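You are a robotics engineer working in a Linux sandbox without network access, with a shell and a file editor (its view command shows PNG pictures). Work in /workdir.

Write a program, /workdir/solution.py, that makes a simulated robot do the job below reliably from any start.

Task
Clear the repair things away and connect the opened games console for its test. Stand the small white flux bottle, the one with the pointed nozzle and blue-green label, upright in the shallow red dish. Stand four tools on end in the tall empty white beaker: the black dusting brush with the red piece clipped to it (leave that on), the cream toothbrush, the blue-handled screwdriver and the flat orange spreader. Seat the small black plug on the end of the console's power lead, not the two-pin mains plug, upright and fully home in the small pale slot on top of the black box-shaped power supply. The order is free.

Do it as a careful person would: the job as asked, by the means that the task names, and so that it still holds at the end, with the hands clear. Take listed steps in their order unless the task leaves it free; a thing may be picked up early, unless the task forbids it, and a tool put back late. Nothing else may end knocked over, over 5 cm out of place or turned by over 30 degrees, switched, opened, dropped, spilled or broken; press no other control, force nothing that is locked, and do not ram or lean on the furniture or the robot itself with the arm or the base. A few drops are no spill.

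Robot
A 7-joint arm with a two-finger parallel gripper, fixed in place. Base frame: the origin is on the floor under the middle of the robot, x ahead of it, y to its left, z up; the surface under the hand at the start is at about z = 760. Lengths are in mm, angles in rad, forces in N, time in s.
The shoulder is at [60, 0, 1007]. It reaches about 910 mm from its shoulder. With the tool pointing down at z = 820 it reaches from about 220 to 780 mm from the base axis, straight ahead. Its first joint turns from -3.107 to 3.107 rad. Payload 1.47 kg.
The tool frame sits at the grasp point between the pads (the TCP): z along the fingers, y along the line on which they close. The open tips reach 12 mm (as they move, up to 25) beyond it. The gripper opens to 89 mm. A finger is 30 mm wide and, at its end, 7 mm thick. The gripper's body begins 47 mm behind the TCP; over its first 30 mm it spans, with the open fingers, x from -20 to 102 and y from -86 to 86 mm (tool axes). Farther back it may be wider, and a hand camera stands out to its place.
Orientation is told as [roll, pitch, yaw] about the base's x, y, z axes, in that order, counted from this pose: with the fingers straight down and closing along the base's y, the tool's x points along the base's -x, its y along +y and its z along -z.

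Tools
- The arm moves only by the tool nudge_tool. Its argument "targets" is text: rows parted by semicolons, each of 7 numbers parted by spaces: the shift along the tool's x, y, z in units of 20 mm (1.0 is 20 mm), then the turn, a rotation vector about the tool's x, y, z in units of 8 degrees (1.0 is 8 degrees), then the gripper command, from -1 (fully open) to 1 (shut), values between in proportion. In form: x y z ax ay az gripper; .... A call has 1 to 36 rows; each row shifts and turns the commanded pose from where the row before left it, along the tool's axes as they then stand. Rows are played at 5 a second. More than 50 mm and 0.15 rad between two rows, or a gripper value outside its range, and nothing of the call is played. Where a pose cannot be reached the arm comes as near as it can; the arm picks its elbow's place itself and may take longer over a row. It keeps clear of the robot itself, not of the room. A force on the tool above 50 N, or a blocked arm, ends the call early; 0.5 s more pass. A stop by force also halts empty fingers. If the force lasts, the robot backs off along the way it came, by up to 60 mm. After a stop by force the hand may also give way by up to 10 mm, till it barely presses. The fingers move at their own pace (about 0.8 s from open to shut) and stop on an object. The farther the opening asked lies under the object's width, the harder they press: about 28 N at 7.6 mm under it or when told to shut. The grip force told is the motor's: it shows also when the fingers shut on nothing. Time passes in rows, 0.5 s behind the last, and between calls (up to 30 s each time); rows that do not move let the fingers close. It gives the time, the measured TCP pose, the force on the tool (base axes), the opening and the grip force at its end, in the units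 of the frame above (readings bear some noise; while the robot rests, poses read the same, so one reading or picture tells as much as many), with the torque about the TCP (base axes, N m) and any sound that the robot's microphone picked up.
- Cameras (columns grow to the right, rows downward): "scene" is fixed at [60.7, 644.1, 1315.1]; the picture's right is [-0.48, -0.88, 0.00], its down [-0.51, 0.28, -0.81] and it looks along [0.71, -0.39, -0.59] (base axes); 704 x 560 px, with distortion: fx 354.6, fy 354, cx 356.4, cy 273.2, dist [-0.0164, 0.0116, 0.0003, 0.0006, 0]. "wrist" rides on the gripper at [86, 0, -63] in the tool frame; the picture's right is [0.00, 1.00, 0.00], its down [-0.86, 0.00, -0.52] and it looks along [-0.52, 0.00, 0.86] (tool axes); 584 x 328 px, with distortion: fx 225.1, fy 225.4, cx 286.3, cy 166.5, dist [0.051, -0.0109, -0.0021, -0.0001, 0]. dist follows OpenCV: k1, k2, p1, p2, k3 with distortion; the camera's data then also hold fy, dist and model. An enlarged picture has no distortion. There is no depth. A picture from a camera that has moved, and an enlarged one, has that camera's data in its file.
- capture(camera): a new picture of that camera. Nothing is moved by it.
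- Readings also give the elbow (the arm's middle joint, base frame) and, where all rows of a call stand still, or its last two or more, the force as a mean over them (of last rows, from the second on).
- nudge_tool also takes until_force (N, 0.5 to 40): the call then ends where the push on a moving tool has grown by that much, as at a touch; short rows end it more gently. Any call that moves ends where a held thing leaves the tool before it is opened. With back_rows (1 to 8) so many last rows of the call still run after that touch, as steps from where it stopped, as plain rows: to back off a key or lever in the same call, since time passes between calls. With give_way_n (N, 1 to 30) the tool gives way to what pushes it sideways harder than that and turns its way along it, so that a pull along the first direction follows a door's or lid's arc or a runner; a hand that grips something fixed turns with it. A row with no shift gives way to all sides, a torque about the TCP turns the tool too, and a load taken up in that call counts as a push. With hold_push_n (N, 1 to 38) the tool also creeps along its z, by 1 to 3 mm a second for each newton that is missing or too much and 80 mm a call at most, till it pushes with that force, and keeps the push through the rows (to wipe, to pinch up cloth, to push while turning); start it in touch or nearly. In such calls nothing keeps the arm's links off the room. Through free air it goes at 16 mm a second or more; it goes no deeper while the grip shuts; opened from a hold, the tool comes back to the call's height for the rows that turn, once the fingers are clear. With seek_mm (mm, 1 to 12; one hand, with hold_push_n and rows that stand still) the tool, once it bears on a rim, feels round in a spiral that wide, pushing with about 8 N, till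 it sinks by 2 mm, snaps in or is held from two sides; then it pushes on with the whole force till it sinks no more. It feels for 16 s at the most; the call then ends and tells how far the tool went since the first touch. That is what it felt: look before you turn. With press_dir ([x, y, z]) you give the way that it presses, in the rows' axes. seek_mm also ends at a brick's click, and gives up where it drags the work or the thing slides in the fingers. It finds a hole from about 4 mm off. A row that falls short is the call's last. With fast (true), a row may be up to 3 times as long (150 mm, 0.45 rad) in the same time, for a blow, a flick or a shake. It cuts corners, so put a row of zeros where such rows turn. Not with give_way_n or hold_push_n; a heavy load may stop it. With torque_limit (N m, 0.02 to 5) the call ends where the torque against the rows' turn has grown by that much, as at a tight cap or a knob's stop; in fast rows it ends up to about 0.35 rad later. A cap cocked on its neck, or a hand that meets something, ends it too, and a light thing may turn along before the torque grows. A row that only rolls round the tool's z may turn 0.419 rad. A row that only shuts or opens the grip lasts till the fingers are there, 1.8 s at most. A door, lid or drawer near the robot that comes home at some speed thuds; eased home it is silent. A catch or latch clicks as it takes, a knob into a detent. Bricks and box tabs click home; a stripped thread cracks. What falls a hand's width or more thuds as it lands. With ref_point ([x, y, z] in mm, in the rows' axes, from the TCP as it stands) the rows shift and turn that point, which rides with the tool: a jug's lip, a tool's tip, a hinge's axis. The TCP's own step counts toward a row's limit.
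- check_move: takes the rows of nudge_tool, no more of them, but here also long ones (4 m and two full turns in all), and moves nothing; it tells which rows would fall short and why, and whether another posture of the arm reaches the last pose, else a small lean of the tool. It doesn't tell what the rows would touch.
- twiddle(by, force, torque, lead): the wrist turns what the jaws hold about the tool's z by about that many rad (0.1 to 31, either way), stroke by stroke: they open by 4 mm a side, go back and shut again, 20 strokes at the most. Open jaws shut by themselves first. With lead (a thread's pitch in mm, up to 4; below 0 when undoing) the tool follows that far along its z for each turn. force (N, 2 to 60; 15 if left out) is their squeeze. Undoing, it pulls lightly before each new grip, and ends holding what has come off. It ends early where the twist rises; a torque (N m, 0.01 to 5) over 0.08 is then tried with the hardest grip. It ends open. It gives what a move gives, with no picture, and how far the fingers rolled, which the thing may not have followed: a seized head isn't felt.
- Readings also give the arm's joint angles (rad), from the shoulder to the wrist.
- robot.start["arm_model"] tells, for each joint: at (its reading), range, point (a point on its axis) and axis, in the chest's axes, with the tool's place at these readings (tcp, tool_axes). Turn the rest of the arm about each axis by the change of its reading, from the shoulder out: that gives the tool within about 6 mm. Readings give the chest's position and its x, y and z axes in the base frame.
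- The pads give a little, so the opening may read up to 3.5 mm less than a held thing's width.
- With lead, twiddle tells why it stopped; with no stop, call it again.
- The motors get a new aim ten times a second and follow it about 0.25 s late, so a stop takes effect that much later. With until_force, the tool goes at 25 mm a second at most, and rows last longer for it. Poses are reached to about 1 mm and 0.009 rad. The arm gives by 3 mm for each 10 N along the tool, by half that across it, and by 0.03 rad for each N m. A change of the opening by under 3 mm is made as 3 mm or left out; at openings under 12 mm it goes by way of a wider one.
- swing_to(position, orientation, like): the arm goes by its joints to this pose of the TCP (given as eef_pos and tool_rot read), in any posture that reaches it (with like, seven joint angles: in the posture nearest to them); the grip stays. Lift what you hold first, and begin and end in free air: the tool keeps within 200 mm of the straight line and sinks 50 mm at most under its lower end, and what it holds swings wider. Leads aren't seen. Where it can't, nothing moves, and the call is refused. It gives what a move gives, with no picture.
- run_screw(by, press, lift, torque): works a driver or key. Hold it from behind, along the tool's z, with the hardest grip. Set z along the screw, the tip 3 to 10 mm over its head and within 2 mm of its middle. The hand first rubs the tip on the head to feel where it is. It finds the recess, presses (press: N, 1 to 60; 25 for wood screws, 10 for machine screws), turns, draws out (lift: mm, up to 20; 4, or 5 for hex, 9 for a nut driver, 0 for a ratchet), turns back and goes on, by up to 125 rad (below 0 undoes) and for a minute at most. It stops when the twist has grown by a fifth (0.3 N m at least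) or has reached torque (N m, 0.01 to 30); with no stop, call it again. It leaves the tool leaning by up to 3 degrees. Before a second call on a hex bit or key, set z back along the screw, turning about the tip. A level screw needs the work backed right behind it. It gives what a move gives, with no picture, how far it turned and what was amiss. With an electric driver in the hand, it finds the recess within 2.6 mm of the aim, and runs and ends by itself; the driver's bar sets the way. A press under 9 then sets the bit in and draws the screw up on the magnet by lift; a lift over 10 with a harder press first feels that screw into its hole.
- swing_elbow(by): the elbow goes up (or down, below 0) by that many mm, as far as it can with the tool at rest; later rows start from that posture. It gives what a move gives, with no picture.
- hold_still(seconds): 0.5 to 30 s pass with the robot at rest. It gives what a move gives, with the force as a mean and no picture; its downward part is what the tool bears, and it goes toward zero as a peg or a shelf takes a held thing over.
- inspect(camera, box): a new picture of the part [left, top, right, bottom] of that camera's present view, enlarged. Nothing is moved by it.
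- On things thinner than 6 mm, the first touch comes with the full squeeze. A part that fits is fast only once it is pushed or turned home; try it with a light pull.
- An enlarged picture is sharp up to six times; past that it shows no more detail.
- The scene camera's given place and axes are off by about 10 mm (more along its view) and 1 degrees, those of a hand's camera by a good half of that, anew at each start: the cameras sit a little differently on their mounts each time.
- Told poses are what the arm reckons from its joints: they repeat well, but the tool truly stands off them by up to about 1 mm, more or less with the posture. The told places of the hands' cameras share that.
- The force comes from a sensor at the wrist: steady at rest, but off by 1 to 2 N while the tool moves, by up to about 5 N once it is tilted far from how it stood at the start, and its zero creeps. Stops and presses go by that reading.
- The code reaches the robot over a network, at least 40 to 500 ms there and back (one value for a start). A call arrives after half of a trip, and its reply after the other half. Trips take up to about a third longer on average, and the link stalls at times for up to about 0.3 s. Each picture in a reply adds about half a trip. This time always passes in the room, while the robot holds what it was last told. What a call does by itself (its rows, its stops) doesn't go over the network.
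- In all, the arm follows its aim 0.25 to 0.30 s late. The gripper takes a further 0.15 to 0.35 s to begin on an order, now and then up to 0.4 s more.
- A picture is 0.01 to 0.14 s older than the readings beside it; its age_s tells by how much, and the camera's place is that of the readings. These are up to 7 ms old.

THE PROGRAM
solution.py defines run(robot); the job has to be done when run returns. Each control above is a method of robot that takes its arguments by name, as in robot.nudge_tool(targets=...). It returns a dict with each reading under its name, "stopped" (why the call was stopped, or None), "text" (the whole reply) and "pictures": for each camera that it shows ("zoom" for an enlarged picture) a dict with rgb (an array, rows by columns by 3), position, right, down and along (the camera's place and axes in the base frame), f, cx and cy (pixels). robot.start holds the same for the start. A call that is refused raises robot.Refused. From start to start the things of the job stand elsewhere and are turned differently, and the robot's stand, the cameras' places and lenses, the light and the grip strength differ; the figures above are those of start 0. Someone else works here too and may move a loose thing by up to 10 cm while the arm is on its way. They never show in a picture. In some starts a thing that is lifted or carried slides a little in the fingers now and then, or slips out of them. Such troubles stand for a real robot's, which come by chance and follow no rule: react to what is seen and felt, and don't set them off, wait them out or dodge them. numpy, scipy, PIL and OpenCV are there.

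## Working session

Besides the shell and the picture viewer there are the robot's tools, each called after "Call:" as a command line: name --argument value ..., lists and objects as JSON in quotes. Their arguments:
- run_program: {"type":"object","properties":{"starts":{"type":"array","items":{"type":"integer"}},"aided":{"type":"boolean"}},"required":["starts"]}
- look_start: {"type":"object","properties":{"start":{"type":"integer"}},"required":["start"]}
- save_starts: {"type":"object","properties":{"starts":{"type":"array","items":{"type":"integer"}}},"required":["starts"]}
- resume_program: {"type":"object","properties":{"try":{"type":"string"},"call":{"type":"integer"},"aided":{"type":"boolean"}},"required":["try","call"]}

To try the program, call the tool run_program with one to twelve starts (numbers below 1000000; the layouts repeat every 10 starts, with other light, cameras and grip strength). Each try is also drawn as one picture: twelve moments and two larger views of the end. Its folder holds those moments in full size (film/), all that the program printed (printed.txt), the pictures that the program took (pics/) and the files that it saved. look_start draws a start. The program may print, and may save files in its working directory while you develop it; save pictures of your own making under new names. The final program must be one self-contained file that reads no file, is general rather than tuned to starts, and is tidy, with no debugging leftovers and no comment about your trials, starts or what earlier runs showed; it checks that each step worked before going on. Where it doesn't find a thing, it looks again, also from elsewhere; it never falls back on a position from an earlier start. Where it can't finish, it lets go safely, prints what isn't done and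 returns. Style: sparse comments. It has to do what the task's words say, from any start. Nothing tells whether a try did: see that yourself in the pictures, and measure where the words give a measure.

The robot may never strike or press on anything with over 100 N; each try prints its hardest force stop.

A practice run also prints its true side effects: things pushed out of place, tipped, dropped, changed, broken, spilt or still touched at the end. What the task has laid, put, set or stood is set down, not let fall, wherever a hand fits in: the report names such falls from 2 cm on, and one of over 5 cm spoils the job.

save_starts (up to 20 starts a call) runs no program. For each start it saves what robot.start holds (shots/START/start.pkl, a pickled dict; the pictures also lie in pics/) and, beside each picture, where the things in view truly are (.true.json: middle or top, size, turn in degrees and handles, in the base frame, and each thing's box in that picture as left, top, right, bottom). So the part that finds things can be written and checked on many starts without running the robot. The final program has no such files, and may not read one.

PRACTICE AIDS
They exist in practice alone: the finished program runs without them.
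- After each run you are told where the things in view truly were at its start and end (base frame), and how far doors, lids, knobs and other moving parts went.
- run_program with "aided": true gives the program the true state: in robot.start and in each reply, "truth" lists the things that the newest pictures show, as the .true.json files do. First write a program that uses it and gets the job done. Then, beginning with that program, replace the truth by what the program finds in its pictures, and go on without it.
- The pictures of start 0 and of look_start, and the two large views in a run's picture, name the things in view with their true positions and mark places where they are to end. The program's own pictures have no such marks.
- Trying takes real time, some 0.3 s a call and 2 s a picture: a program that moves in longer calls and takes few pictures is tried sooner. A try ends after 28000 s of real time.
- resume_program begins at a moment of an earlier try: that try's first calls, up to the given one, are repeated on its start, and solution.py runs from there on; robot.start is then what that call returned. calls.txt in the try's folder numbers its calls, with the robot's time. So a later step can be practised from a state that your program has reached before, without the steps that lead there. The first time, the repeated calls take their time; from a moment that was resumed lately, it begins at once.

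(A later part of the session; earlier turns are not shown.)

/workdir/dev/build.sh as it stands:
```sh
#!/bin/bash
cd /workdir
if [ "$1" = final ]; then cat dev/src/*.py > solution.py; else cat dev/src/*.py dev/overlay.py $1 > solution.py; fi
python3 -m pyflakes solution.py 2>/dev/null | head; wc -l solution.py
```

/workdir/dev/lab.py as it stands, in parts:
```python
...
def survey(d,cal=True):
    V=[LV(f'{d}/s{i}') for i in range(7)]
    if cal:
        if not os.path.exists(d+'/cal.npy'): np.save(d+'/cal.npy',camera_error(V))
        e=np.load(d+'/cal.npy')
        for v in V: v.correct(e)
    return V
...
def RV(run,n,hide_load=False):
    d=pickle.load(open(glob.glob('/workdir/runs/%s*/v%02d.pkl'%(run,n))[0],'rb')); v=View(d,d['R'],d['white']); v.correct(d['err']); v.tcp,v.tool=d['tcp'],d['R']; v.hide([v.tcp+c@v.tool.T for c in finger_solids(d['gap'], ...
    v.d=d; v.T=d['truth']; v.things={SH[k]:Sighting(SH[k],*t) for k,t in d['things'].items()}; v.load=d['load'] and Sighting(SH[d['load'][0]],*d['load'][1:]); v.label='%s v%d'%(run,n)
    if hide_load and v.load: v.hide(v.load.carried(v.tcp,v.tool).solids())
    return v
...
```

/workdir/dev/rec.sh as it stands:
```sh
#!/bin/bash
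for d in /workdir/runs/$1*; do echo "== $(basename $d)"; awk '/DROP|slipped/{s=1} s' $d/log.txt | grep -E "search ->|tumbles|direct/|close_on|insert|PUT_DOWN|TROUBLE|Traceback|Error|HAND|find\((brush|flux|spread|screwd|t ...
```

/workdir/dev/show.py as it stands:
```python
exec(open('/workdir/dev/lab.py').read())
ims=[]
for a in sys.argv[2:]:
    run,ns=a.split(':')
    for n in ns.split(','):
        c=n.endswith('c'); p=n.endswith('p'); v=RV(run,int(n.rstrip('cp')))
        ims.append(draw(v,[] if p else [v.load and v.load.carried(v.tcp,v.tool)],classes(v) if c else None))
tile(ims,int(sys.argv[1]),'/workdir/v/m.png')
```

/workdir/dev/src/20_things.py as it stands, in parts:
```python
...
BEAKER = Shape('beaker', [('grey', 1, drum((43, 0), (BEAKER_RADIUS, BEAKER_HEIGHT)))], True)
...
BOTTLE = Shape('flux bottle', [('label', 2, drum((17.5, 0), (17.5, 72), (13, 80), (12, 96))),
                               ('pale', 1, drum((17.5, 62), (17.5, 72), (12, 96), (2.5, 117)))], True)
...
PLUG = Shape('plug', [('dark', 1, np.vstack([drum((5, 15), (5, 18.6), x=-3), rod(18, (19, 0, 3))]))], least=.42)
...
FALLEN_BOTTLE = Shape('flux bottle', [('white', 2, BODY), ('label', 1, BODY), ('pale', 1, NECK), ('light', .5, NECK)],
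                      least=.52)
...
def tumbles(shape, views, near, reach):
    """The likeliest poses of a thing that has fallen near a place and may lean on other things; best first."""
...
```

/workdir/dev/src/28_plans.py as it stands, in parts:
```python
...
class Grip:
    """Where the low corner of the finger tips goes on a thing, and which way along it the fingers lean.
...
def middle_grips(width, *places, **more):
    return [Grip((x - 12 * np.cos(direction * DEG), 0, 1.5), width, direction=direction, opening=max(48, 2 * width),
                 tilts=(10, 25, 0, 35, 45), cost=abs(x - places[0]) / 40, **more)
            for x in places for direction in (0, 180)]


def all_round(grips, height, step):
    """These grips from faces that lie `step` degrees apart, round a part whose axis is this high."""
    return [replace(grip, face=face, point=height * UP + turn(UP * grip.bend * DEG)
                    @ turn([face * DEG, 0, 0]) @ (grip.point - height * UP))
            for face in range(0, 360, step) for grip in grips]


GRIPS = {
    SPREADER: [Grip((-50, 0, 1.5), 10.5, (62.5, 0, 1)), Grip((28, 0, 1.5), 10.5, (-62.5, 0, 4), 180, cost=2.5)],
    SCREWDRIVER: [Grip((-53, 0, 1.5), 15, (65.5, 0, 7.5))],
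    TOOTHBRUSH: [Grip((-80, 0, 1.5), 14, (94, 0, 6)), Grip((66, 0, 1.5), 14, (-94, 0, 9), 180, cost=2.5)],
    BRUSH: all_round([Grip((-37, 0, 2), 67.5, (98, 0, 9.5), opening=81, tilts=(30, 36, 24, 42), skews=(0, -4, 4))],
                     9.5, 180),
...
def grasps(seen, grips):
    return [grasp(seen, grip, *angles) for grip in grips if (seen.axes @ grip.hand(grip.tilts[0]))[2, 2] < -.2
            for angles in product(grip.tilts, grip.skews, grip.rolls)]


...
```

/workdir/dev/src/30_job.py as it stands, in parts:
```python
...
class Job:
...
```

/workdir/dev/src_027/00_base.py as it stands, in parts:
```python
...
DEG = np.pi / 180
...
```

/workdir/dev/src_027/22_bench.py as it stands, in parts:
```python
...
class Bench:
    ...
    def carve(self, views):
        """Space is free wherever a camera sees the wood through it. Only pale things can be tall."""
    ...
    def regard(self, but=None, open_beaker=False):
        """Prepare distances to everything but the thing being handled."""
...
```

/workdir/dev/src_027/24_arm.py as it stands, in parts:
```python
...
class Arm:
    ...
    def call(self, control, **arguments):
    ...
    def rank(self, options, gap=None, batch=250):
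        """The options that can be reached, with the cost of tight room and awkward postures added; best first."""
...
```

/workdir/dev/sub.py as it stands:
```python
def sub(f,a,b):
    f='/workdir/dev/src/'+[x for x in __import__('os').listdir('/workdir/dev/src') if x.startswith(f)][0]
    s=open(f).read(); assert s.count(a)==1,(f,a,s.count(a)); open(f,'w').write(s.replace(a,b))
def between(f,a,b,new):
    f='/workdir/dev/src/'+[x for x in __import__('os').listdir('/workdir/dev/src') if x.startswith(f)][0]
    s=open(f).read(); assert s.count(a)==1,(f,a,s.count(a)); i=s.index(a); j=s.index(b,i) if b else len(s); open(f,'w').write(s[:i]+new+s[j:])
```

Call:
run_program --starts '[50,51,52,53,55,57,58,59]' --aided true

```text
start 50: the program ran to its end; ended at 614 s after 279 calls; force stops 0; side effects: flux bottle tipped; flux bottle was dropped, not set down; picture: runs/029_start50/film.png
truly, at the start (base frame, mm): flux bottle middle [560.0, 663.0, 803.0], turned -145.0 degrees; screw dish top [740.0, 110.0, 764.0], turned -90.0 degrees; dusting brush middle [868.0, 241.0, 769.0], turned -81.0 degrees; water beaker middle [460.0, 138.0, 825.0], turned -8.0 degrees; toothbrush middle [349.0, 53.0, 767.0], turned -104.0 degrees; torx screwdriver middle [401.0, 537.0, 767.0], turned -45.0 degrees; paste spreader middle [378.0, 388.0, 764.0], turned -8.0 degrees; console lead plug middle [738.0, 277.0, 771.0], turned -89.0 degrees; console power supply middle [610.0, 255.0, 784.0], turned 180.0 degrees; alcohol bottle cap middle [574.0, 472.0, 924.0], turned -89.0 degrees; 12 V key middle [570.0, 258.0, 810.0], slid to -0.0 (shut 0.0, open 2.0); isopropyl alcohol bottle middle [574.0, 472.0, 844.0], turned -89.0 degrees
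truly, at the end (base frame, mm): flux bottle middle [503.0, 190.0, 776.0], turned -158.0 degrees; screw dish top [740.0, 110.0, 764.0], turned -90.0 degrees; dusting brush middle [868.0, 241.0, 769.0], turned -81.0 degrees; water beaker middle [460.0, 138.0, 825.0], turned -8.0 degrees; toothbrush middle [349.0, 53.0, 767.0], turned -104.0 degrees; torx screwdriver middle [401.0, 537.0, 767.0], turned -45.0 degrees; paste spreader middle [378.0, 388.0, 764.0], turned -8.0 degrees; console lead plug middle [738.0, 277.0, 771.0], turned -89.0 degrees; console power supply middle [610.0, 255.0, 784.0], turned 180.0 degrees; soldering station power key middle [690.0, 28.0, 846.0], slid to -0.0 (shut 0.0, open 2.0); temperature dial middle [732.0, -24.0, 853.0], turned to -120.0 degrees (shut -120.0, open 120.0); soldering station middle [720.0, 0.0, 802.0], turned -90.0 degrees; screw dish middle [740.0, 110.0, 770.0], turned -90.0 degrees; practice board middle [655.0, 155.0, 770.0], turned -90.0 degrees; soldering iron middle [707.0, -115.0, 800.0], turned 0.0 degrees; soldering iron lead middle [580.0, -6.0, 769.0]
truly, parts that move: 12 V key slides from 0 (shut) to 2 (open) mm: -0 at the start, -0 to -0 on the way, -0 at the end; resistor box lid turns from 0 (shut) to 105 (open) degrees: -0 at the start, -0 to -0 on the way, -0 at the end; cooling fan rotor turns from 0 (shut) to 360 (open) degrees: -0 at the start, -0 to -0 on the way, -0 at the end; soldering station power key slides from 0 (shut) to 2 (open) mm: -0 at the start, -0 to -0 on the way, -0 at the end; temperature dial turns from -120 (shut) to 120 (open) degrees: -120 at the start, -120 to -120 on the way, -120 at the end; brass wool slides from 0 (shut) to 12 (open) mm: -0 at the start, -0 to -0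 on the way, -0 at the end; near box latch turns from 0 (shut) to 90 (open) degrees: -0 at the start, -0 to -0 on the way, -0 at the end
Trouble: the flux bottle slipped out of the fingers.
Trouble: there is no clear way for the hand.
Trouble: there is no clear way for the hand.
Trouble: there is no clear way for the hand.
Trouble: there is no clear way for the hand.
Trouble: there is no clear way for the hand.
Trouble: there is no clear way for the hand.
Trouble: there is no clear way for the hand.
Not done: flux bottle.

start 51: the program ran to its end; ended at 165 s after 98 calls; force stops 0; side effects: none; picture: runs/029_start51/film.png
truly, at the start (base frame, mm): flux bottle middle [543.0, 535.0, 803.0], turned -104.0 degrees; screw dish top [690.0, -90.0, 764.0], turned -90.0 degrees; dusting brush middle [818.0, 41.0, 769.0], turned -81.0 degrees; water beaker middle [402.0, -281.0, 825.0], turned 127.0 degrees; toothbrush middle [318.0, 20.0, 767.0], turned 154.0 degrees; torx screwdriver middle [447.0, 290.0, 767.0], turned -109.0 degrees; paste spreader middle [394.0, -136.0, 764.0], turned 18.0 degrees; console lead plug middle [688.0, 77.0, 771.0], turned -89.0 degrees; console power supply middle [560.0, 55.0, 784.0], turned 180.0 degrees; 12 V key middle [520.0, 58.0, 810.0], slid to -0.0 (shut 0.0, open 2.0); soldering station power key middle [640.0, -172.0, 846.0], slid to -0.0 (shut 0.0, open 2.0); soldering iron lead middle [530.0, -206.0, 769.0]; alcohol bottle cap middle [524.0, 272.0, 924.0], turned -89.0 degrees; practice board middle [605.0, -45.0, 770.0], turned -90.0 degrees; temperature dial middle [682.0, -224.0, 853.0], turned to -120.0 degrees (shut -120.0, open 120.0)
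truly, at the end (base frame, mm): flux bottle middle [689.0, -86.0, 807.0], turned -126.0 degrees; screw dish top [690.0, -90.0, 764.0], turned -90.0 degrees; dusting brush middle [818.0, 41.0, 769.0], turned -81.0 degrees; water beaker middle [402.0, -281.0, 825.0], turned 127.0 degrees; toothbrush middle [318.0, 20.0, 767.0], turned 154.0 degrees; torx screwdriver middle [447.0, 290.0, 767.0], turned -109.0 degrees; paste spreader middle [394.0, -136.0, 764.0], turned 18.0 degrees; console lead plug middle [688.0, 77.0, 771.0], turned -89.0 degrees; console power supply middle [560.0, 55.0, 784.0], turned 180.0 degrees; flux bottle nozzle cap middle [689.0, -86.0, 861.0], turned -126.0 degrees; soldering station power key middle [640.0, -172.0, 846.0], slid to -0.0 (shut 0.0, open 2.0); temperature dial middle [682.0, -224.0, 853.0], turned to -120.0 degrees (shut -120.0, open 120.0); soldering station middle [670.0, -200.0, 802.0], turned -90.0 degrees; screw dish middle [690.0, -90.0, 770.0], turned -90.0 degrees; practice board middle [605.0, -45.0, 770.0], turned -90.0 degrees; soldering iron lead middle [530.0, -206.0, 769.0]
truly, parts that move: 12 V key slides from 0 (shut) to 2 (open) mm: -0 at the start, -0 to -0 on the way, -0 at the end; soldering station power key slides from 0 (shut) to 2 (open) mm: -0 at the start, -0 to -0 on the way, -0 at the end; temperature dial turns from -120 (shut) to 120 (open) degrees: -120 at the start, -120 to -120 on the way, -120 at the end; brass wool slides from 0 (shut) to 12 (open) mm: -0 at the start, -0 to -0 on the way, -0 at the end; cooling fan rotor turns from 0 (shut) to 360 (open) degrees: -0 at the start, -0 to -0 on the way, -0 at the end; resistor box lid turns from 0 (shut) to 105 (open) degrees: -0 at the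 start, -0 to -0 on the way, -0 at the end; near box latch turns from 0 (shut) to 90 (open) degrees: -0 at the start, -0 to -0 on the way, -0 at the end; far box latch turns from 0 (shut) to 90 (open) degrees: -0 at the start, -0 to -0 on the way, -0 at the end
Trouble: the flux bottle slipped out of the fingers.
All done.

start 52: the program ran to its end; ended at 258 s after 127 calls; force stops 0; side effects: none; picture: runs/029_start52/film.png
truly, at the start (base frame, mm): flux bottle middle [373.0, 487.0, 803.0], turned -122.0 degrees; screw dish top [740.0, 60.0, 764.0], turned -90.0 degrees; dusting brush middle [868.0, 191.0, 769.0], turned -81.0 degrees; water beaker middle [358.0, -92.0, 825.0], turned -53.0 degrees; toothbrush middle [410.0, 155.0, 767.0], turned -90.0 degrees; torx screwdriver middle [373.0, 607.0, 767.0], turned 110.0 degrees; paste spreader middle [301.0, 346.0, 764.0], turned -87.0 degrees; console lead plug middle [738.0, 227.0, 771.0], turned -89.0 degrees; console power supply middle [610.0, 205.0, 784.0], turned 180.0 degrees; soldering iron lead middle [580.0, -56.0, 769.0]; soldering station power key middle [690.0, -22.0, 846.0], slid to -0.0 (shut 0.0, open 2.0); temperature dial middle [732.0, -74.0, 853.0], turned to -120.0 degrees (shut -120.0, open 120.0); soldering iron middle [707.0, -165.0, 800.0], turned 0.0 degrees; 12 V key middle [570.0, 208.0, 810.0], slid to -0.0 (shut 0.0, open 2.0)
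truly, at the end (base frame, mm): flux bottle middle [738.0, 62.0, 807.0], turned -56.0 degrees; screw dish top [740.0, 60.0, 764.0], turned -90.0 degrees; dusting brush middle [868.0, 191.0, 769.0], turned -81.0 degrees; water beaker middle [358.0, -92.0, 825.0], turned -53.0 degrees; toothbrush middle [410.0, 155.0, 767.0], turned -90.0 degrees; torx screwdriver middle [373.0, 607.0, 767.0], turned 110.0 degrees; paste spreader middle [301.0, 346.0, 764.0], turned -87.0 degrees; console lead plug middle [738.0, 227.0, 771.0], turned -89.0 degrees; console power supply middle [610.0, 205.0, 784.0], turned 180.0 degrees; flux bottle nozzle cap middle [738.0, 62.0, 861.0], turned -56.0 degrees; soldering station power key middle [690.0, -22.0, 846.0], slid to -0.0 (shut 0.0, open 2.0); temperature dial middle [732.0, -74.0, 853.0], turned to -120.0 degrees (shut -120.0, open 120.0); practice board middle [655.0, 105.0, 770.0], turned -90.0 degrees; screw dish middle [740.0, 60.0, 770.0], turned -90.0 degrees; soldering station middle [720.0, -50.0, 802.0], turned -90.0 degrees; 12 V key middle [570.0, 208.0, 810.0], slid to -0.0 (shut 0.0, open 2.0)
truly, parts that move: soldering station power key slides from 0 (shut) to 2 (open) mm: -0 at the start, -0 to -0 on the way, -0 at the end; temperature dial turns from -120 (shut) to 120 (open) degrees: -120 at the start, -120 to -120 on the way, -120 at the end; 12 V key slides from 0 (shut) to 2 (open) mm: -0 at the start, -0 to -0 on the way, -0 at the end; brass wool slides from 0 (shut) to 12 (open) mm: -0 at the start, -0 to -0 on the way, -0 at the end; cooling fan rotor turns from 0 (shut) to 360 (open) degrees: -0 at the start, -0 to -0 on the way, -0 at the end; resistor box lid turns from 0 (shut) to 105 (open)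 degrees: -0 at the start, -0 to -0 on the way, -0 at the end; near box latch turns from 0 (shut) to 90 (open) degrees: -0 at the start, -0 to -0 on the way, -0 at the end
Trouble: the flux bottle slipped out of the fingers.
Trouble: the flux bottle slipped out of the fingers.
All done.

start 53: the program ran to its end; ended at 194 s after 105 calls; force stops 0; side effects: none; picture: runs/029_start53/film.png
truly, at the start (base frame, mm): flux bottle middle [442.0, 741.0, 803.0], turned -156.0 degrees; screw dish top [690.0, 110.0, 764.0], turned -90.0 degrees; dusting brush middle [818.0, 241.0, 769.0], turned -81.0 degrees; water beaker middle [364.0, -119.0, 825.0], turned -103.0 degrees; toothbrush middle [366.0, 493.0, 767.0], turned 37.0 degrees; torx screwdriver middle [406.0, 348.0, 767.0], turned -75.0 degrees; paste spreader middle [289.0, 133.0, 764.0], turned -111.0 degrees; console lead plug middle [688.0, 277.0, 771.0], turned -89.0 degrees; console power supply middle [560.0, 255.0, 784.0], turned 180.0 degrees; alcohol bottle cap middle [524.0, 472.0, 924.0], turned -89.0 degrees; 12 V key middle [520.0, 258.0, 810.0], slid to -0.0 (shut 0.0, open 2.0)
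truly, at the end (base frame, mm): flux bottle middle [688.0, 109.0, 807.0], turned -102.0 degrees; screw dish top [690.0, 110.0, 764.0], turned -90.0 degrees; dusting brush middle [818.0, 241.0, 769.0], turned -81.0 degrees; water beaker middle [364.0, -119.0, 825.0], turned -103.0 degrees; toothbrush middle [366.0, 493.0, 767.0], turned 37.0 degrees; torx screwdriver middle [406.0, 348.0, 767.0], turned -75.0 degrees; paste spreader middle [289.0, 133.0, 764.0], turned -111.0 degrees; console lead plug middle [688.0, 277.0, 771.0], turned -89.0 degrees; console power supply middle [562.0, 256.0, 784.0], turned 179.0 degrees; flux bottle nozzle cap middle [688.0, 109.0, 861.0], turned -102.0 degrees; soldering station power key middle [640.0, 28.0, 846.0], slid to -0.0 (shut 0.0, open 2.0); temperature dial middle [682.0, -24.0, 853.0], turned to -120.0 degrees (shut -120.0, open 120.0); soldering station middle [670.0, 0.0, 802.0], turned -90.0 degrees; screw dish middle [690.0, 110.0, 770.0], turned -90.0 degrees; practice board middle [605.0, 155.0, 770.0], turned -90.0 degrees; soldering iron middle [657.0, -115.0, 800.0], turned 0.0 degrees
truly, parts that move: 12 V key slides from 0 (shut) to 2 (open) mm: -0 at the start, -0 to -0 on the way, -0 at the end; resistor box lid turns from 0 (shut) to 105 (open) degrees: -0 at the start, -0 to -0 on the way, -0 at the end; near box latch turns from 0 (shut) to 90 (open) degrees: -0 at the start, -0 to -0 on the way, -0 at the end; cooling fan rotor turns from 0 (shut) to 360 (open) degrees: -0 at the start, -0 to -0 on the way, -0 at the end; soldering station power key slides from 0 (shut) to 2 (open) mm: -0 at the start, -0 to -0 on the way, -0 at the end; temperature dial turns from -120 (shut) to 120 (open) degrees: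 -120 at the start, -120 to -120 on the way, -120 at the end; fume extractor key slides from 0 (shut) to 2 (open) mm: -0 at the start, -0 to -0 on the way, -0 at the end; brass wool slides from 0 (shut) to 12 (open) mm: -0 at the start, -0 to -0 on the way, -0 at the end
Trouble: the flux bottle slipped out of the fingers.
All done.

start 55: the program ran to its end; ended at 193 s after 96 calls; force stops 0; side effects: none; picture: runs/029_start55/film.png
truly, at the start (base frame, mm): flux bottle middle [425.0, 401.0, 803.0], turned 120.0 degrees; screw dish top [690.0, 160.0, 764.0], turned -90.0 degrees; dusting brush middle [818.0, 291.0, 769.0], turned -81.0 degrees; water beaker middle [329.0, -84.0, 825.0], turned 106.0 degrees; toothbrush middle [313.0, 612.0, 767.0], turned 141.0 degrees; torx screwdriver middle [381.0, 760.0, 767.0], turned 145.0 degrees; paste spreader middle [298.0, 420.0, 764.0], turned -122.0 degrees; console lead plug middle [688.0, 327.0, 771.0], turned -89.0 degrees; console power supply middle [560.0, 305.0, 784.0], turned 180.0 degrees; soldering station power key middle [640.0, 78.0, 846.0], slid to -0.0 (shut 0.0, open 2.0); soldering iron lead middle [530.0, 44.0, 769.0]; temperature dial middle [682.0, 26.0, 853.0], turned to -120.0 degrees (shut -120.0, open 120.0); soldering iron middle [657.0, -65.0, 800.0], turned 0.0 degrees; soldering station middle [670.0, 50.0, 802.0], turned -90.0 degrees; brass wool middle [620.0, -160.0, 782.0], slid to -0.0 (shut 0.0, open 12.0); soldering iron stand middle [650.0, -65.0, 783.0], turned -90.0 degrees
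truly, at the end (base frame, mm): flux bottle middle [689.0, 159.0, 807.0], turned 159.0 degrees; screw dish top [690.0, 160.0, 764.0], turned -90.0 degrees; dusting brush middle [818.0, 291.0, 769.0], turned -81.0 degrees; water beaker middle [329.0, -84.0, 825.0], turned 106.0 degrees; toothbrush middle [313.0, 612.0, 767.0], turned 141.0 degrees; torx screwdriver middle [381.0, 760.0, 767.0], turned 145.0 degrees; paste spreader middle [298.0, 420.0, 764.0], turned -122.0 degrees; console lead plug middle [688.0, 327.0, 771.0], turned -89.0 degrees; console power supply middle [560.0, 305.0, 784.0], turned 180.0 degrees; flux bottle nozzle cap middle [689.0, 159.0, 861.0], turned 159.0 degrees; soldering station power key middle [640.0, 78.0, 846.0], slid to -0.0 (shut 0.0, open 2.0); temperature dial middle [682.0, 26.0, 853.0], turned to -120.0 degrees (shut -120.0, open 120.0); soldering station middle [670.0, 50.0, 802.0], turned -90.0 degrees; screw dish middle [690.0, 160.0, 770.0], turned -90.0 degrees; practice board middle [605.0, 205.0, 770.0], turned -90.0 degrees; soldering iron middle [657.0, -65.0, 800.0], turned 0.0 degrees
truly, parts that move: soldering station power key slides from 0 (shut) to 2 (open) mm: -0 at the start, -0 to -0 on the way, -0 at the end; temperature dial turns from -120 (shut) to 120 (open) degrees: -120 at the start, -120 to -120 on the way, -120 at the end; brass wool slides from 0 (shut) to 12 (open) mm: -0 at the start, -0 to -0 on the way, -0 at the end; fume extractor key slides from 0 (shut) to 2 (open) mm: -0 at the start, -0 to -0 on the way, -0 at the end; 12 V key slides from 0 (shut) to 2 (open) mm: -0 at the start, -0 to -0 on the way, -0 at the end; cooling fan rotor turns from 0 (shut) to 360 (open) degrees: -0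 at the start, -0 to -0 on the way, -0 at the end; resistor box lid turns from 0 (shut) to 105 (open) degrees: -0 at the start, -0 to -0 on the way, -0 at the end
Trouble: the flux bottle slipped out of the fingers.
All done.

start 57: the program ran to its end; ended at 165 s after 90 calls; force stops 0; side effects: none; picture: runs/029_start57/film.png
truly, at the start (base frame, mm): flux bottle middle [420.0, 344.0, 803.0], turned -152.0 degrees; screw dish top [690.0, 60.0, 764.0], turned -90.0 degrees; dusting brush middle [818.0, 191.0, 769.0], turned -81.0 degrees; water beaker middle [394.0, -167.0, 825.0], turned 83.0 degrees; toothbrush middle [339.0, 367.0, 767.0], turned 105.0 degrees; torx screwdriver middle [368.0, 595.0, 767.0], turned -123.0 degrees; paste spreader middle [400.0, 184.0, 764.0], turned -92.0 degrees; console lead plug middle [688.0, 227.0, 771.0], turned -89.0 degrees; console power supply middle [560.0, 205.0, 784.0], turned 180.0 degrees; soldering station power key middle [640.0, -22.0, 846.0], slid to -0.0 (shut 0.0, open 2.0); soldering iron lead middle [530.0, -56.0, 769.0]; 12 V key middle [520.0, 208.0, 810.0], slid to -0.0 (shut 0.0, open 2.0); temperature dial middle [682.0, -74.0, 853.0], turned to -120.0 degrees (shut -120.0, open 120.0); soldering station middle [670.0, -50.0, 802.0], turned -90.0 degrees; practice board middle [605.0, 105.0, 770.0], turned -90.0 degrees; soldering iron middle [657.0, -165.0, 800.0], turned 0.0 degrees
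truly, at the end (base frame, mm): flux bottle middle [689.0, 58.0, 807.0], turned -158.0 degrees; screw dish top [690.0, 60.0, 764.0], turned -90.0 degrees; dusting brush middle [818.0, 191.0, 769.0], turned -81.0 degrees; water beaker middle [394.0, -167.0, 825.0], turned 83.0 degrees; toothbrush middle [339.0, 367.0, 767.0], turned 105.0 degrees; torx screwdriver middle [368.0, 595.0, 767.0], turned -123.0 degrees; paste spreader middle [400.0, 184.0, 764.0], turned -92.0 degrees; console lead plug middle [688.0, 227.0, 771.0], turned -89.0 degrees; console power supply middle [560.0, 205.0, 784.0], turned 180.0 degrees; flux bottle nozzle cap middle [689.0, 58.0, 861.0], turned -158.0 degrees; soldering station power key middle [640.0, -22.0, 846.0], slid to -0.0 (shut 0.0, open 2.0); temperature dial middle [682.0, -74.0, 853.0], turned to -120.0 degrees (shut -120.0, open 120.0); soldering station middle [670.0, -50.0, 802.0], turned -90.0 degrees; screw dish middle [690.0, 60.0, 770.0], turned -90.0 degrees; practice board middle [605.0, 105.0, 770.0], turned -90.0 degrees; soldering iron lead middle [530.0, -56.0, 769.0]
truly, parts that move: soldering station power key slides from 0 (shut) to 2 (open) mm: -0 at the start, -0 to -0 on the way, -0 at the end; 12 V key slides from 0 (shut) to 2 (open) mm: -0 at the start, -0 to -0 on the way, -0 at the end; temperature dial turns from -120 (shut) to 120 (open) degrees: -120 at the start, -120 to -120 on the way, -120 at the end; brass wool slides from 0 (shut) to 12 (open) mm: -0 at the start, -0 to -0 on the way, -0 at the end; cooling fan rotor turns from 0 (shut) to 360 (open) degrees: -0 at the start, -0 to -0 on the way, -0 at the end; resistor box lid turns from 0 (shut) to 105 (open) degrees: -0 at the start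, -0 to -0 on the way, -0 at the end; near box latch turns from 0 (shut) to 90 (open) degrees: -0 at the start, -0 to -0 on the way, -0 at the end
Trouble: the flux bottle slipped out of the fingers.
All done.

start 58: the program ran to its end; ended at 225 s after 126 calls; force stops 0; side effects: none; picture: runs/029_start58/film.png
truly, at the start (base frame, mm): flux bottle middle [394.0, 472.0, 803.0], turned -59.0 degrees; screw dish top [690.0, 110.0, 764.0], turned -90.0 degrees; dusting brush middle [818.0, 241.0, 769.0], turned -81.0 degrees; water beaker middle [298.0, -4.0, 825.0], turned -169.0 degrees; toothbrush middle [286.0, 418.0, 767.0], turned 110.0 degrees; torx screwdriver middle [443.0, 699.0, 767.0], turned 49.0 degrees; paste spreader middle [331.0, 239.0, 764.0], turned -146.0 degrees; console lead plug middle [688.0, 277.0, 771.0], turned -89.0 degrees; console power supply middle [560.0, 255.0, 784.0], turned 180.0 degrees; soldering station power key middle [640.0, 28.0, 846.0], slid to -0.0 (shut 0.0, open 2.0); temperature dial middle [682.0, -24.0, 853.0], turned to -120.0 degrees (shut -120.0, open 120.0)
truly, at the end (base frame, mm): flux bottle middle [690.0, 109.0, 807.0], turned -86.0 degrees; screw dish top [690.0, 110.0, 764.0], turned -90.0 degrees; dusting brush middle [818.0, 241.0, 769.0], turned -81.0 degrees; water beaker middle [298.0, -4.0, 825.0], turned -169.0 degrees; toothbrush middle [286.0, 418.0, 767.0], turned 110.0 degrees; torx screwdriver middle [443.0, 699.0, 767.0], turned 49.0 degrees; paste spreader middle [331.0, 239.0, 764.0], turned -146.0 degrees; console lead plug middle [688.0, 277.0, 771.0], turned -89.0 degrees; console power supply middle [560.0, 255.0, 784.0], turned 180.0 degrees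; flux bottle nozzle cap middle [690.0, 109.0, 861.0], turned -86.0 degrees; soldering station power key middle [640.0, 28.0, 846.0], slid to -0.0 (shut 0.0, open 2.0); temperature dial middle [682.0, -24.0, 853.0], turned to -120.0 degrees (shut -120.0, open 120.0); soldering station middle [670.0, 0.0, 802.0], turned -90.0 degrees; practice board middle [605.0, 155.0, 770.0], turned -90.0 degrees; screw dish middle [690.0, 110.0, 770.0], turned -90.0 degrees; 12 V key middle [520.0, 258.0, 810.0], slid to -0.0 (shut 0.0, open 2.0)
truly, parts that move: soldering station power key slides from 0 (shut) to 2 (open) mm: -0 at the start, -0 to -0 on the way, -0 at the end; temperature dial turns from -120 (shut) to 120 (open) degrees: -120 at the start, -120 to -120 on the way, -120 at the end; 12 V key slides from 0 (shut) to 2 (open) mm: -0 at the start, -0 to -0 on the way, -0 at the end; resistor box lid turns from 0 (shut) to 105 (open) degrees: -0 at the start, -0 to -0 on the way, -0 at the end; cooling fan rotor turns from 0 (shut) to 360 (open) degrees: -0 at the start, -0 to -0 on the way, -0 at the end; brass wool slides from 0 (shut) to 12 (open) mm: -0 at the start, -0 to -0 on the way, -0 at the end
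Trouble: the flux bottle slipped out of the fingers.
Trouble: the flux bottle slipped out of the fingers.
All done.

start 59: the program ran to its end; ended at 161 s after 92 calls; force stops 0; side effects: none; picture: runs/029_start59/film.png
truly, at the start (base frame, mm): flux bottle middle [357.0, 640.0, 803.0], turned 113.0 degrees; screw dish top [690.0, 60.0, 764.0], turned -90.0 degrees; dusting brush middle [818.0, 191.0, 769.0], turned -81.0 degrees; water beaker middle [354.0, -125.0, 825.0], turned -86.0 degrees; toothbrush middle [268.0, 211.0, 767.0], turned -122.0 degrees; torx screwdriver middle [419.0, 496.0, 767.0], turned 132.0 degrees; paste spreader middle [308.0, 372.0, 764.0], turned 79.0 degrees; console lead plug middle [688.0, 227.0, 771.0], turned -89.0 degrees; console power supply middle [560.0, 205.0, 784.0], turned 180.0 degrees; alcohol bottle cap middle [524.0, 422.0, 924.0], turned -89.0 degrees; isopropyl alcohol bottle middle [524.0, 422.0, 844.0], turned -89.0 degrees; 12 V key middle [520.0, 208.0, 810.0], slid to -0.0 (shut 0.0, open 2.0); console front cover middle [580.0, 401.0, 785.0], turned -90.0 degrees; cooling fan rotor middle [675.0, 363.0, 813.0], turned to -0.0 degrees (shut 0.0, open 360.0); flux bottle nozzle cap middle [357.0, 640.0, 857.0], turned 113.0 degrees
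truly, at the end (base frame, mm): flux bottle middle [689.0, 59.0, 807.0], turned -51.0 degrees; screw dish top [690.0, 60.0, 764.0], turned -90.0 degrees; dusting brush middle [818.0, 191.0, 769.0], turned -81.0 degrees; water beaker middle [354.0, -125.0, 825.0], turned -86.0 degrees; toothbrush middle [268.0, 211.0, 767.0], turned -122.0 degrees; torx screwdriver middle [419.0, 496.0, 767.0], turned 132.0 degrees; paste spreader middle [308.0, 372.0, 764.0], turned 79.0 degrees; console lead plug middle [688.0, 227.0, 771.0], turned -89.0 degrees; console power supply middle [560.0, 205.0, 784.0], turned 180.0 degrees; flux bottle nozzle cap middle [689.0, 59.0, 861.0], turned -51.0 degrees; soldering station power key middle [640.0, -22.0, 846.0], slid to -0.0 (shut 0.0, open 2.0); temperature dial middle [682.0, -74.0, 853.0], turned to -120.0 degrees (shut -120.0, open 120.0); soldering station middle [670.0, -50.0, 802.0], turned -90.0 degrees; screw dish middle [690.0, 60.0, 770.0], turned -90.0 degrees; practice board middle [605.0, 105.0, 770.0], turned -90.0 degrees; soldering iron lead middle [530.0, -56.0, 769.0]
truly, parts that move: 12 V key slides from 0 (shut) to 2 (open) mm: -0 at the start, -0 to -0 on the way, -0 at the end; cooling fan rotor turns from 0 (shut) to 360 (open) degrees: -0 at the start, -0 to -0 on the way, -0 at the end; resistor box lid turns from 0 (shut) to 105 (open) degrees: -0 at the start, -0 to -0 on the way, -0 at the end; near box latch turns from 0 (shut) to 90 (open) degrees: -0 at the start, -0 to -0 on the way, -0 at the end; soldering station power key slides from 0 (shut) to 2 (open) mm: -0 at the start, -0 to -0 on the way, -0 at the end; temperature dial turns from -120 (shut) to 120 (open) degrees: -120 at the start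, -120 to -120 on the way, -120 at the end; brass wool slides from 0 (shut) to 12 (open) mm: -0 at the start, -0 to -0 on the way, -0 at the end
Trouble: the flux bottle slipped out of the fingers.
All done.
```

```bash
cd /workdir; dev/rec.sh 029 165 | grep -v "find(" | awk '/==/{n=0} n++<14' | sed 's/flux bottle/B/g; s/ qNone//'; python3 dev/show.py 3 029_start50:13p,14p,15p 029_start52:18p,19p,20p
```

```text
== 029_start50
 bring TROUBLE the B slipped out of the fingers
 stand_bottle TROUBLE the B slipped out of the fingers
 tumbles [8]B yaw -65 pitch -2 sc 0.44 TUMBLED mid [505.6 198.7 778.9] tilt 2 TRUE [503, 190, 776] yaw -158.0 tilt 92
 search -> B yaw -65 pitch 5 sc 0.54 TUMBLED mid [506.5 197.3 773.8] tilt 5 TRUE [503, 190, 776] yaw -158.0 tilt 92 z [751, 802]
 direct/turning [None, None]
 pick TROUBLE there is no clear way for the hand
 stand_bottle TROUBLE there is no clear way for the hand
 tumbles [8]B yaw -66 pitch -4 sc 0.41 TUMBLED mid [505.4 201.2 778.4] tilt 4 TRUE [503, 190, 776] yaw -158.0 tilt 92
 search -> B yaw -66 pitch 2 sc 0.54 TUMBLED mid [506.9 196.8 775.6] tilt 2 TRUE [503, 190, 776] yaw -158.0 tilt 92 z [751, 802]
 direct/turning [None, None]
 pick TROUBLE there is no clear way for the hand
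 stand_bottle TROUBLE there is no clear way for the hand
 tumbles [8]B yaw -65 pitch -4 sc 0.41 TUMBLED mid [504.6 199.8 778. ] tilt 4 TRUE [503, 190, 776] yaw -158.0 tilt 92
== 029_start51
 bring TROUBLE the B slipped out of the fingers
 stand_bottle TROUBLE the B slipped out of the fingers
 tumbles [8]B yaw 81 pitch 3 sc 0.52 TUMBLED mid [600.8 63.1 826.2] tilt 3 TRUE [599, 76, 824] yaw 168.0 tilt 92
 search -> B yaw 81 pitch 6 sc 0.47 TUMBLED mid [601.3 64.7 824. ] tilt 6 TRUE [599, 76, 824] yaw 168.0 tilt 92 z [798, 850]
 direct/turning [(0.4), (0.2)]
 close_on(z[ 0.23 0.73 -0.65] cost 0.1 grip[-14. 0. 3.] face 0 dir 0.0 (55, -8, 0)) -> True [0.0s]
 HAND v21 B  [-0.8 -0.5 2. ] tilt true 42 est 35
== 029_start52
 pick TROUBLE the B slipped out of the fingers
 stand_bottle TROUBLE the B slipped out of the fingers
 tumbles [8]B yaw 15 pitch 89 sc 0.68 TUMBLED mid [383.3 478.1 817.4] tilt 89 TRUE [382, 478, 803] yaw -120.0 tilt 0
 search -> None TRUE [382, 478, 803] yaw -120.0 tilt 0 z [760, 846]
 close_on(z[ 0.31 0.53 -0.79] cost 0.0 grip[ 0 0 38] face 0.0 dir 0.0 (38, 60, 0)) -> True [0.0s]
 bring TROUBLE the B slipped out of the fingers
 stand_bottle TROUBLE the B slipped out of the fingers
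 tumbles [8]B yaw 50 pitch -2 sc 0.67 TUMBLED mid [560.4 110.6 777.4] tilt 2 TRUE [563, 117, 776] yaw 139.0 tilt 92
 search -> B yaw 51 sc 0.67 TRUE [563, 117, 776] yaw 139.0 tilt 92 z [751, 801]
 direct/turning [(0.6), (0.1)]
 close_on(z[ 0.48 0.57 -0.67] cost 0.5 grip[-14. 0. 3.] face 0 dir 0.0 (48, 0, 0)) -> True [0.0s]
 HAND v27 B  [-1.2 0.6 4.4] tilt true 44 est 42
== 029_start53
 bring TROUBLE the B slipped out of the fingers
 stand_bottle TROUBLE the B slipped out of the fingers
 tumbles [8]B yaw 36 pitch -6 sc 0.59 TUMBLED mid [501.5 242.6 829.9] tilt 6 TRUE [506, 242, 826] yaw 99.0 tilt 97
 search -> B yaw 34 pitch -6 sc 0.57 TUMBLED mid [500.9 241.7 826.3] tilt 6 TRUE [506, 242, 826] yaw 99.0 tilt 97 z [800, 853]
 direct/turning [(0.7), (0.2)]
 close_on(z[ 0.64 0.6 -0.48] cost 0.1 grip[-14. 0. 3.] face 0 dir 0.0 (55, 8, 0)) -> True [0.0s]
 HAND v21 B  [-0.8 -0.3 0.7] tilt true 36 est 35
== 029_start55
 bring TROUBLE the B slipped out of the fingers
 stand_bottle TROUBLE the B slipped out of the fingers
 tumbles [8]B yaw -16 pitch -2 sc 0.65 TUMBLED mid [483.1 159. 777.9] tilt 2 TRUE [494, 161, 776] yaw 74.0 tilt 92
 search -> B yaw -16 sc 0.64 TRUE [494, 161, 776] yaw 74.0 tilt 92 z [751, 801]
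 direct/turning [(0.2), (0.1)]
 close_on(z[ 0.79 -0.23 -0.57] cost 0.0 grip[-14. 0. 3.] face 0 dir 0.0 (55, 0, 0)) -> True [0.0s]
 HAND v19 B  [-1.8 0.4 7.2] tilt true 37 est 35
== 029_start57
 bring TROUBLE the B slipped out of the fingers
 stand_bottle TROUBLE the B slipped out of the fingers
 tumbles [8]B yaw 7 pitch -3 sc 0.67 TUMBLED mid [482.5 77.6 779.3] tilt 3 TRUE [494, 78, 776] yaw 96.0 tilt 92
 search -> B yaw 7 sc 0.66 TRUE [494, 78, 776] yaw 96.0 tilt 92 z [751, 801]
 direct/turning [(1.6), (0.4)]
 close_on(z[ 0.73 -0.11 -0.67] cost 1.0 grip[-14. 0. 3.] face 0 dir 0.0 (48, -16, 0)) -> True [0.0s]
 HAND v18 B  [-1.2 -1.1 4.8] tilt true 44 est 42
== 029_start58
 bring TROUBLE the B slipped out of the fingers
 stand_bottle TROUBLE the B slipped out of the fingers
 tumbles [8]B yaw -32 pitch 89 sc 0.62 TUMBLED mid [543.9 177.7 817. ] tilt 90 TRUE [543, 179, 803] yaw -92.0 tilt 0
 search -> None TRUE [543, 179, 803] yaw -92.0 tilt 0 z [760, 846]
 close_on(z[-0.44 0.44 -0.79] cost 0.0 grip[ 0 0 38] face 0.0 dir 0.0 (38, 135, 0)) -> True [0.0s]
 pick TROUBLE the B slipped out of the fingers
 stand_bottle TROUBLE the B slipped out of the fingers
 tumbles [8]B yaw -32 pitch 89 sc 0.67 TUMBLED mid [541.8 151.8 817. ] tilt 90 TRUE [541, 153, 803] yaw -72.0 tilt 0
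 search -> None TRUE [541, 153, 803] yaw -72.0 tilt 0 z [760, 846]
 close_on(z[ 0.59 0.16 -0.79] cost 0.0 grip[ 0 0 38] face 0.0 dir 0.0 (38, 15, 0)) -> True [0.0s]
 HAND v27 B  [-0.4 0.2 0.5] tilt true 3 est 3
== 029_start59
 bring TROUBLE the B slipped out of the fingers
 stand_bottle TROUBLE the B slipped out of the fingers
 tumbles [8]B yaw 104 pitch -2 sc 0.70 TUMBLED mid [488.8 91.9 777. ] tilt 2 TRUE [489, 103, 776] yaw 17.0 tilt 92
 search -> B yaw 104 sc 0.69 TRUE [489, 103, 776] yaw 17.0 tilt 92 z [750, 802]
 direct/turning [(0.3), (0.1)]
 close_on(z[-0.21 0.79 -0.57] cost 0.0 grip[-14. 0. 3.] face 0 dir 0.0 (55, 0, 0)) -> True [0.0s]
 HAND v18 B  [-1.4 0.2 4.7] tilt true 37 est 35
```

View /workdir/v/m.png

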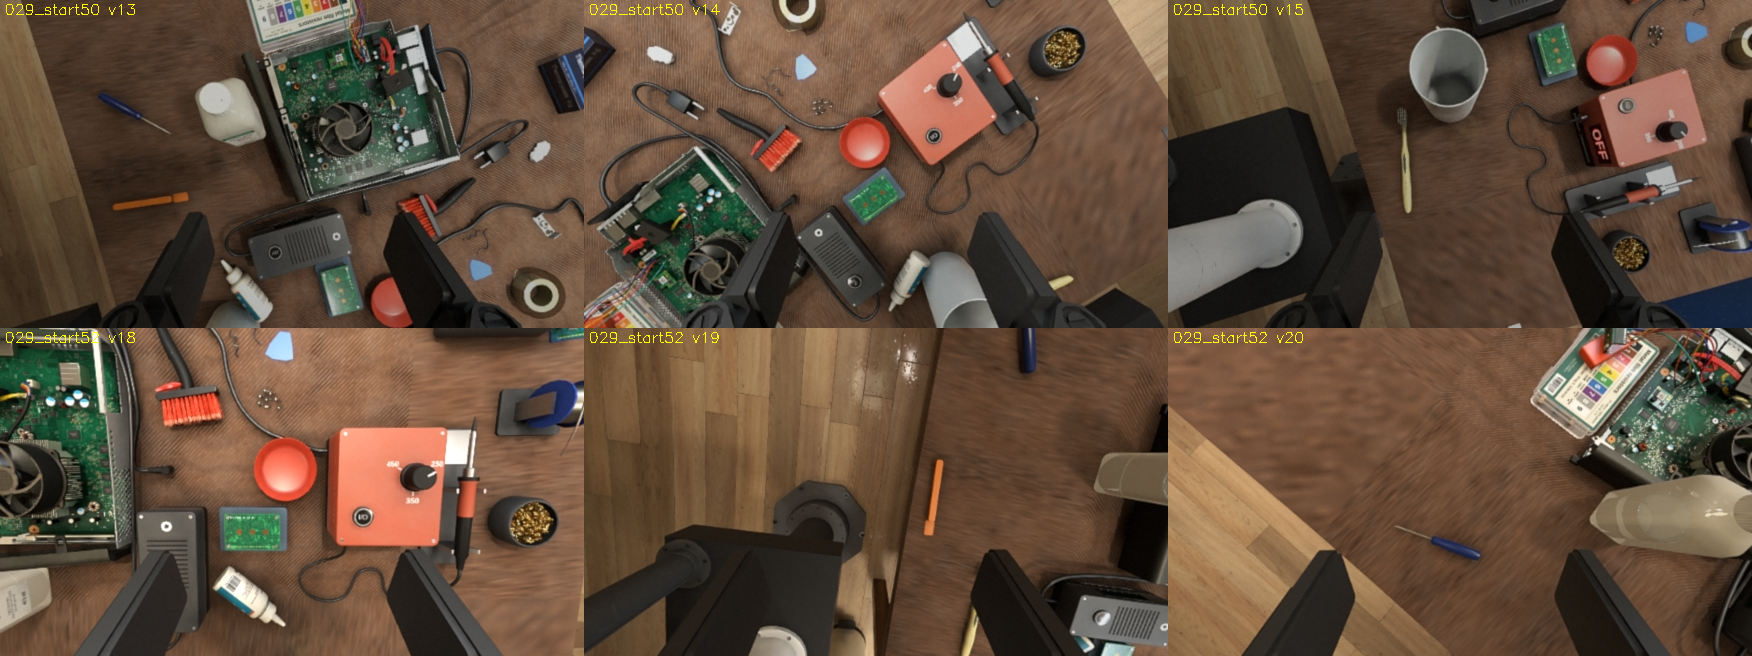

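```bash
cd /workdir; cat > dev/t32.py <<'EOF'
exec(open('/workdir/dev/lab.py').read())
class R: pass
def rebuild(run,ns):
    r=R(); r.start=pickle.load(open(glob.glob('/workdir/runs/%s*/start.pkl'%run)[0],'rb')); j=Job(r); V=[RV(run,n) for n in ns]
    j.look_over=lambda:V; j.survey(); return j,V
if __name__=='__main__':
    j,V=rebuild('029_start50',range(10,17))
    j.things.pop(BOTTLE,None); s=tumbles(FALLEN_BOTTLE,V,np.array([500,200,800.]),200)[0]; j.things[FALLEN_BOTTLE]=s; j.bench.carve(V); j.bench.regard(but=FALLEN_BOTTLE)
    print(s.middle,s.yaw/DEG,j.things[BEAKER].place)
    for name,G,op in (('body',middle_grips(33,10),66),('body-15',middle_grips(33,-10),66),('body faces',all_round(middle_grips(33,10,-10),17.5,20),66),('body faces 50',all_round(middle_grips(33,10,-10),17.5,20),52),('neck',middle_grips(24,-46),66),('neck48',middle_grips(24,-46),48),('direct',GRIPS[FALLEN_BOTTLE],70),('direct52',GRIPS[FALLEN_BOTTLE],52)):
        r=j.arm.rank(grasps(s,G),op); print(name,[(round(o.cost,1),o.note[1].face,o.note[1].direction,o.note[2:]) for o in r[:3]])
EOF
python3 dev/t32.py | sed 's/np.float64//g'
```

```text
[504.82 200.15 778.11] -65.9071830539988 [461.  138.5 760. ]
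body []
body-15 []
body faces [((11.4), 320, 180, (10, -30, 0))]
body faces 50 [((11.4), 320, 180, (10, -30, 0))]
neck [((3.0), 0.0, 0, (45, 0, 0)), ((3.3), 0.0, 0, (45, 10, 0)), ((4.0), 0.0, 0, (45, 20, 0))]
neck48 [((3.0), 0.0, 0, (45, 0, 0)), ((3.3), 0.0, 0, (45, 10, 0)), ((3.9), 0.0, 0, (45, -10, 0))]
direct []
direct52 []
```

```bash
cd /workdir; cat > /tmp/e.py <<'EOF'
exec(open('/workdir/dev/sub.py').read())
between('28','    FALLEN_BOTTLE: all_round(','    PLUG: [Grip','''    FALLEN_BOTTLE: all_round([Grip((x, 0, 3), width, opening=70, tilts=(55, 62, 48, 40), skews=(0, -8, 8, -16, 16),
                                   cost=cost) for x, width, cost in ((-14, 33, 0), (-46, 23, 3))], 17.5, 20),
''')
EOF
python3 /tmp/e.py; cat > /tmp/t.py <<'EOF'
__name__='x'; exec(open('/workdir/dev/t32.py').read())
j,V=rebuild('029_start50',range(10,17))
j.things.pop(BOTTLE,None); s=tumbles(FALLEN_BOTTLE,V,np.array([500,200,800.]),200)[0]; j.things[FALLEN_BOTTLE]=s; j.bench.carve(V); j.bench.regard(but=FALLEN_BOTTLE)
r=j.arm.rank(grasps(s,GRIPS[FALLEN_BOTTLE]),70); print([(round(o.cost,1),o.note[1].face,o.note[1].width,o.note[2:]) for o in r[:5]])
EOF
python3 /tmp/t.py | sed 's/np.float64//g'; grep -n "slipped" runs/029_start50/log.txt | head -2; grep -n "^SURVEY" runs/029_start50/log.txt | head -3
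```

```text
[((3.9), 0, 23, (55, 8, 0)), ((4.0), 340, 23, (55, 8, 0)), ((4.4), 0, 23, (55, 16, 0)), ((5.1), 0, 23, (48, 8, 0)), ((5.1), 0, 23, (55, 16, 0))]
57:  bring TROUBLE the flux bottle slipped out of the fingers
58:  stand_bottle TROUBLE the flux bottle slipped out of the fingers
1:SURVEY  (#0)
65:SURVEY  (#41)
120:SURVEY  (#75)
```

```bash
cd /workdir; cat > dev/x_resume.py <<'EOF'
_run1 = run
def run(robot):
    first = _pk.load(open('/workdir/runs/%s/start.pkl' % _FROM, 'rb'))
    now = dict(robot.start); robot.start = dict(first)
    init = Job.__init__
    def init2(self, r):
        init(self, r); self.arm.call('capture', camera='wrist'); self.arm.call('hold_still', seconds=.5); self.bench.touched.update({k: np.array(v, float) for k, v in _TOUCHED.items()})
    Job.__init__ = init2
    _run1(robot)
EOF
cat > dev/x_collect.py <<'EOF'
_FROM = '029_start50'; _TOUCHED = {'flux bottle': (520, 210, 950)}
ORDER = (BOTTLE,)
EOF
dev/build.sh "dev/x_resume.py dev/x_collect.py"
```

```text
1680 solution.py
```

Call:
resume_program --try "029_start50" --call 41 --aided true

```text
start 50: the program ran to its end; ended at 547 s after 235 calls; force stops 0; side effects: none; picture: runs/030_start50/film.png
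truly, at the start (base frame, mm): flux bottle middle [560.0, 663.0, 803.0], turned -145.0 degrees; screw dish top [740.0, 110.0, 764.0], turned -90.0 degrees; dusting brush middle [868.0, 241.0, 769.0], turned -81.0 degrees; water beaker middle [460.0, 138.0, 825.0], turned -8.0 degrees; toothbrush middle [349.0, 53.0, 767.0], turned -104.0 degrees; torx screwdriver middle [401.0, 537.0, 767.0], turned -45.0 degrees; paste spreader middle [378.0, 388.0, 764.0], turned -8.0 degrees; console lead plug middle [738.0, 277.0, 771.0], turned -89.0 degrees; console power supply middle [610.0, 255.0, 784.0], turned 180.0 degrees; alcohol bottle cap middle [574.0, 472.0, 924.0], turned -89.0 degrees; 12 V key middle [570.0, 258.0, 810.0], slid to -0.0 (shut 0.0, open 2.0); isopropyl alcohol bottle middle [574.0, 472.0, 844.0], turned -89.0 degrees
truly, at the end (base frame, mm): flux bottle middle [739.0, 107.0, 807.0], turned 125.0 degrees; screw dish top [740.0, 110.0, 764.0], turned -90.0 degrees; dusting brush middle [868.0, 241.0, 769.0], turned -81.0 degrees; water beaker middle [451.0, 136.0, 825.0], turned -6.0 degrees; toothbrush middle [349.0, 53.0, 767.0], turned -104.0 degrees; torx screwdriver middle [401.0, 537.0, 767.0], turned -45.0 degrees; paste spreader middle [378.0, 388.0, 764.0], turned -8.0 degrees; console lead plug middle [738.0, 276.0, 771.0], turned -89.0 degrees; console power supply middle [605.0, 255.0, 784.0], turned -178.0 degrees; flux bottle nozzle cap middle [739.0, 107.0, 861.0], turned 125.0 degrees; soldering station power key middle [690.0, 28.0, 846.0], slid to -0.0 (shut 0.0, open 2.0); temperature dial middle [732.0, -24.0, 853.0], turned to -120.0 degrees (shut -120.0, open 120.0); soldering station middle [720.0, 0.0, 802.0], turned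 -90.0 degrees; screw dish middle [740.0, 110.0, 770.0], turned -90.0 degrees; practice board middle [655.0, 155.0, 770.0], turned -90.0 degrees; soldering iron lead middle [580.0, -6.0, 769.0]
truly, parts that move: 12 V key slides from 0 (shut) to 2 (open) mm: -0 at the start, -0 to -0 on the way, -0 at the end; resistor box lid turns from 0 (shut) to 105 (open) degrees: -0 at the start, -0 to -0 on the way, -0 at the end; cooling fan rotor turns from 0 (shut) to 360 (open) degrees: -0 at the start, -0 to -0 on the way, -0 at the end; soldering station power key slides from 0 (shut) to 2 (open) mm: -0 at the start, -0 to -0 on the way, -0 at the end; temperature dial turns from -120 (shut) to 120 (open) degrees: -120 at the start, -120 to -120 on the way, -120 at the end; brass wool slides from 0 (shut) to 12 (open) mm: -0 at the start, -0 to -0 on the way, -0 at the end; near box latch turns from 0 (shut) to 90 (open) degrees: -0 at the start, -0 to -0 on the way, -0 at the end
Trouble: there is no clear way for the hand.
Trouble: there is no clear way for the hand.
Trouble: there is no clear way for the hand.
All done.
```

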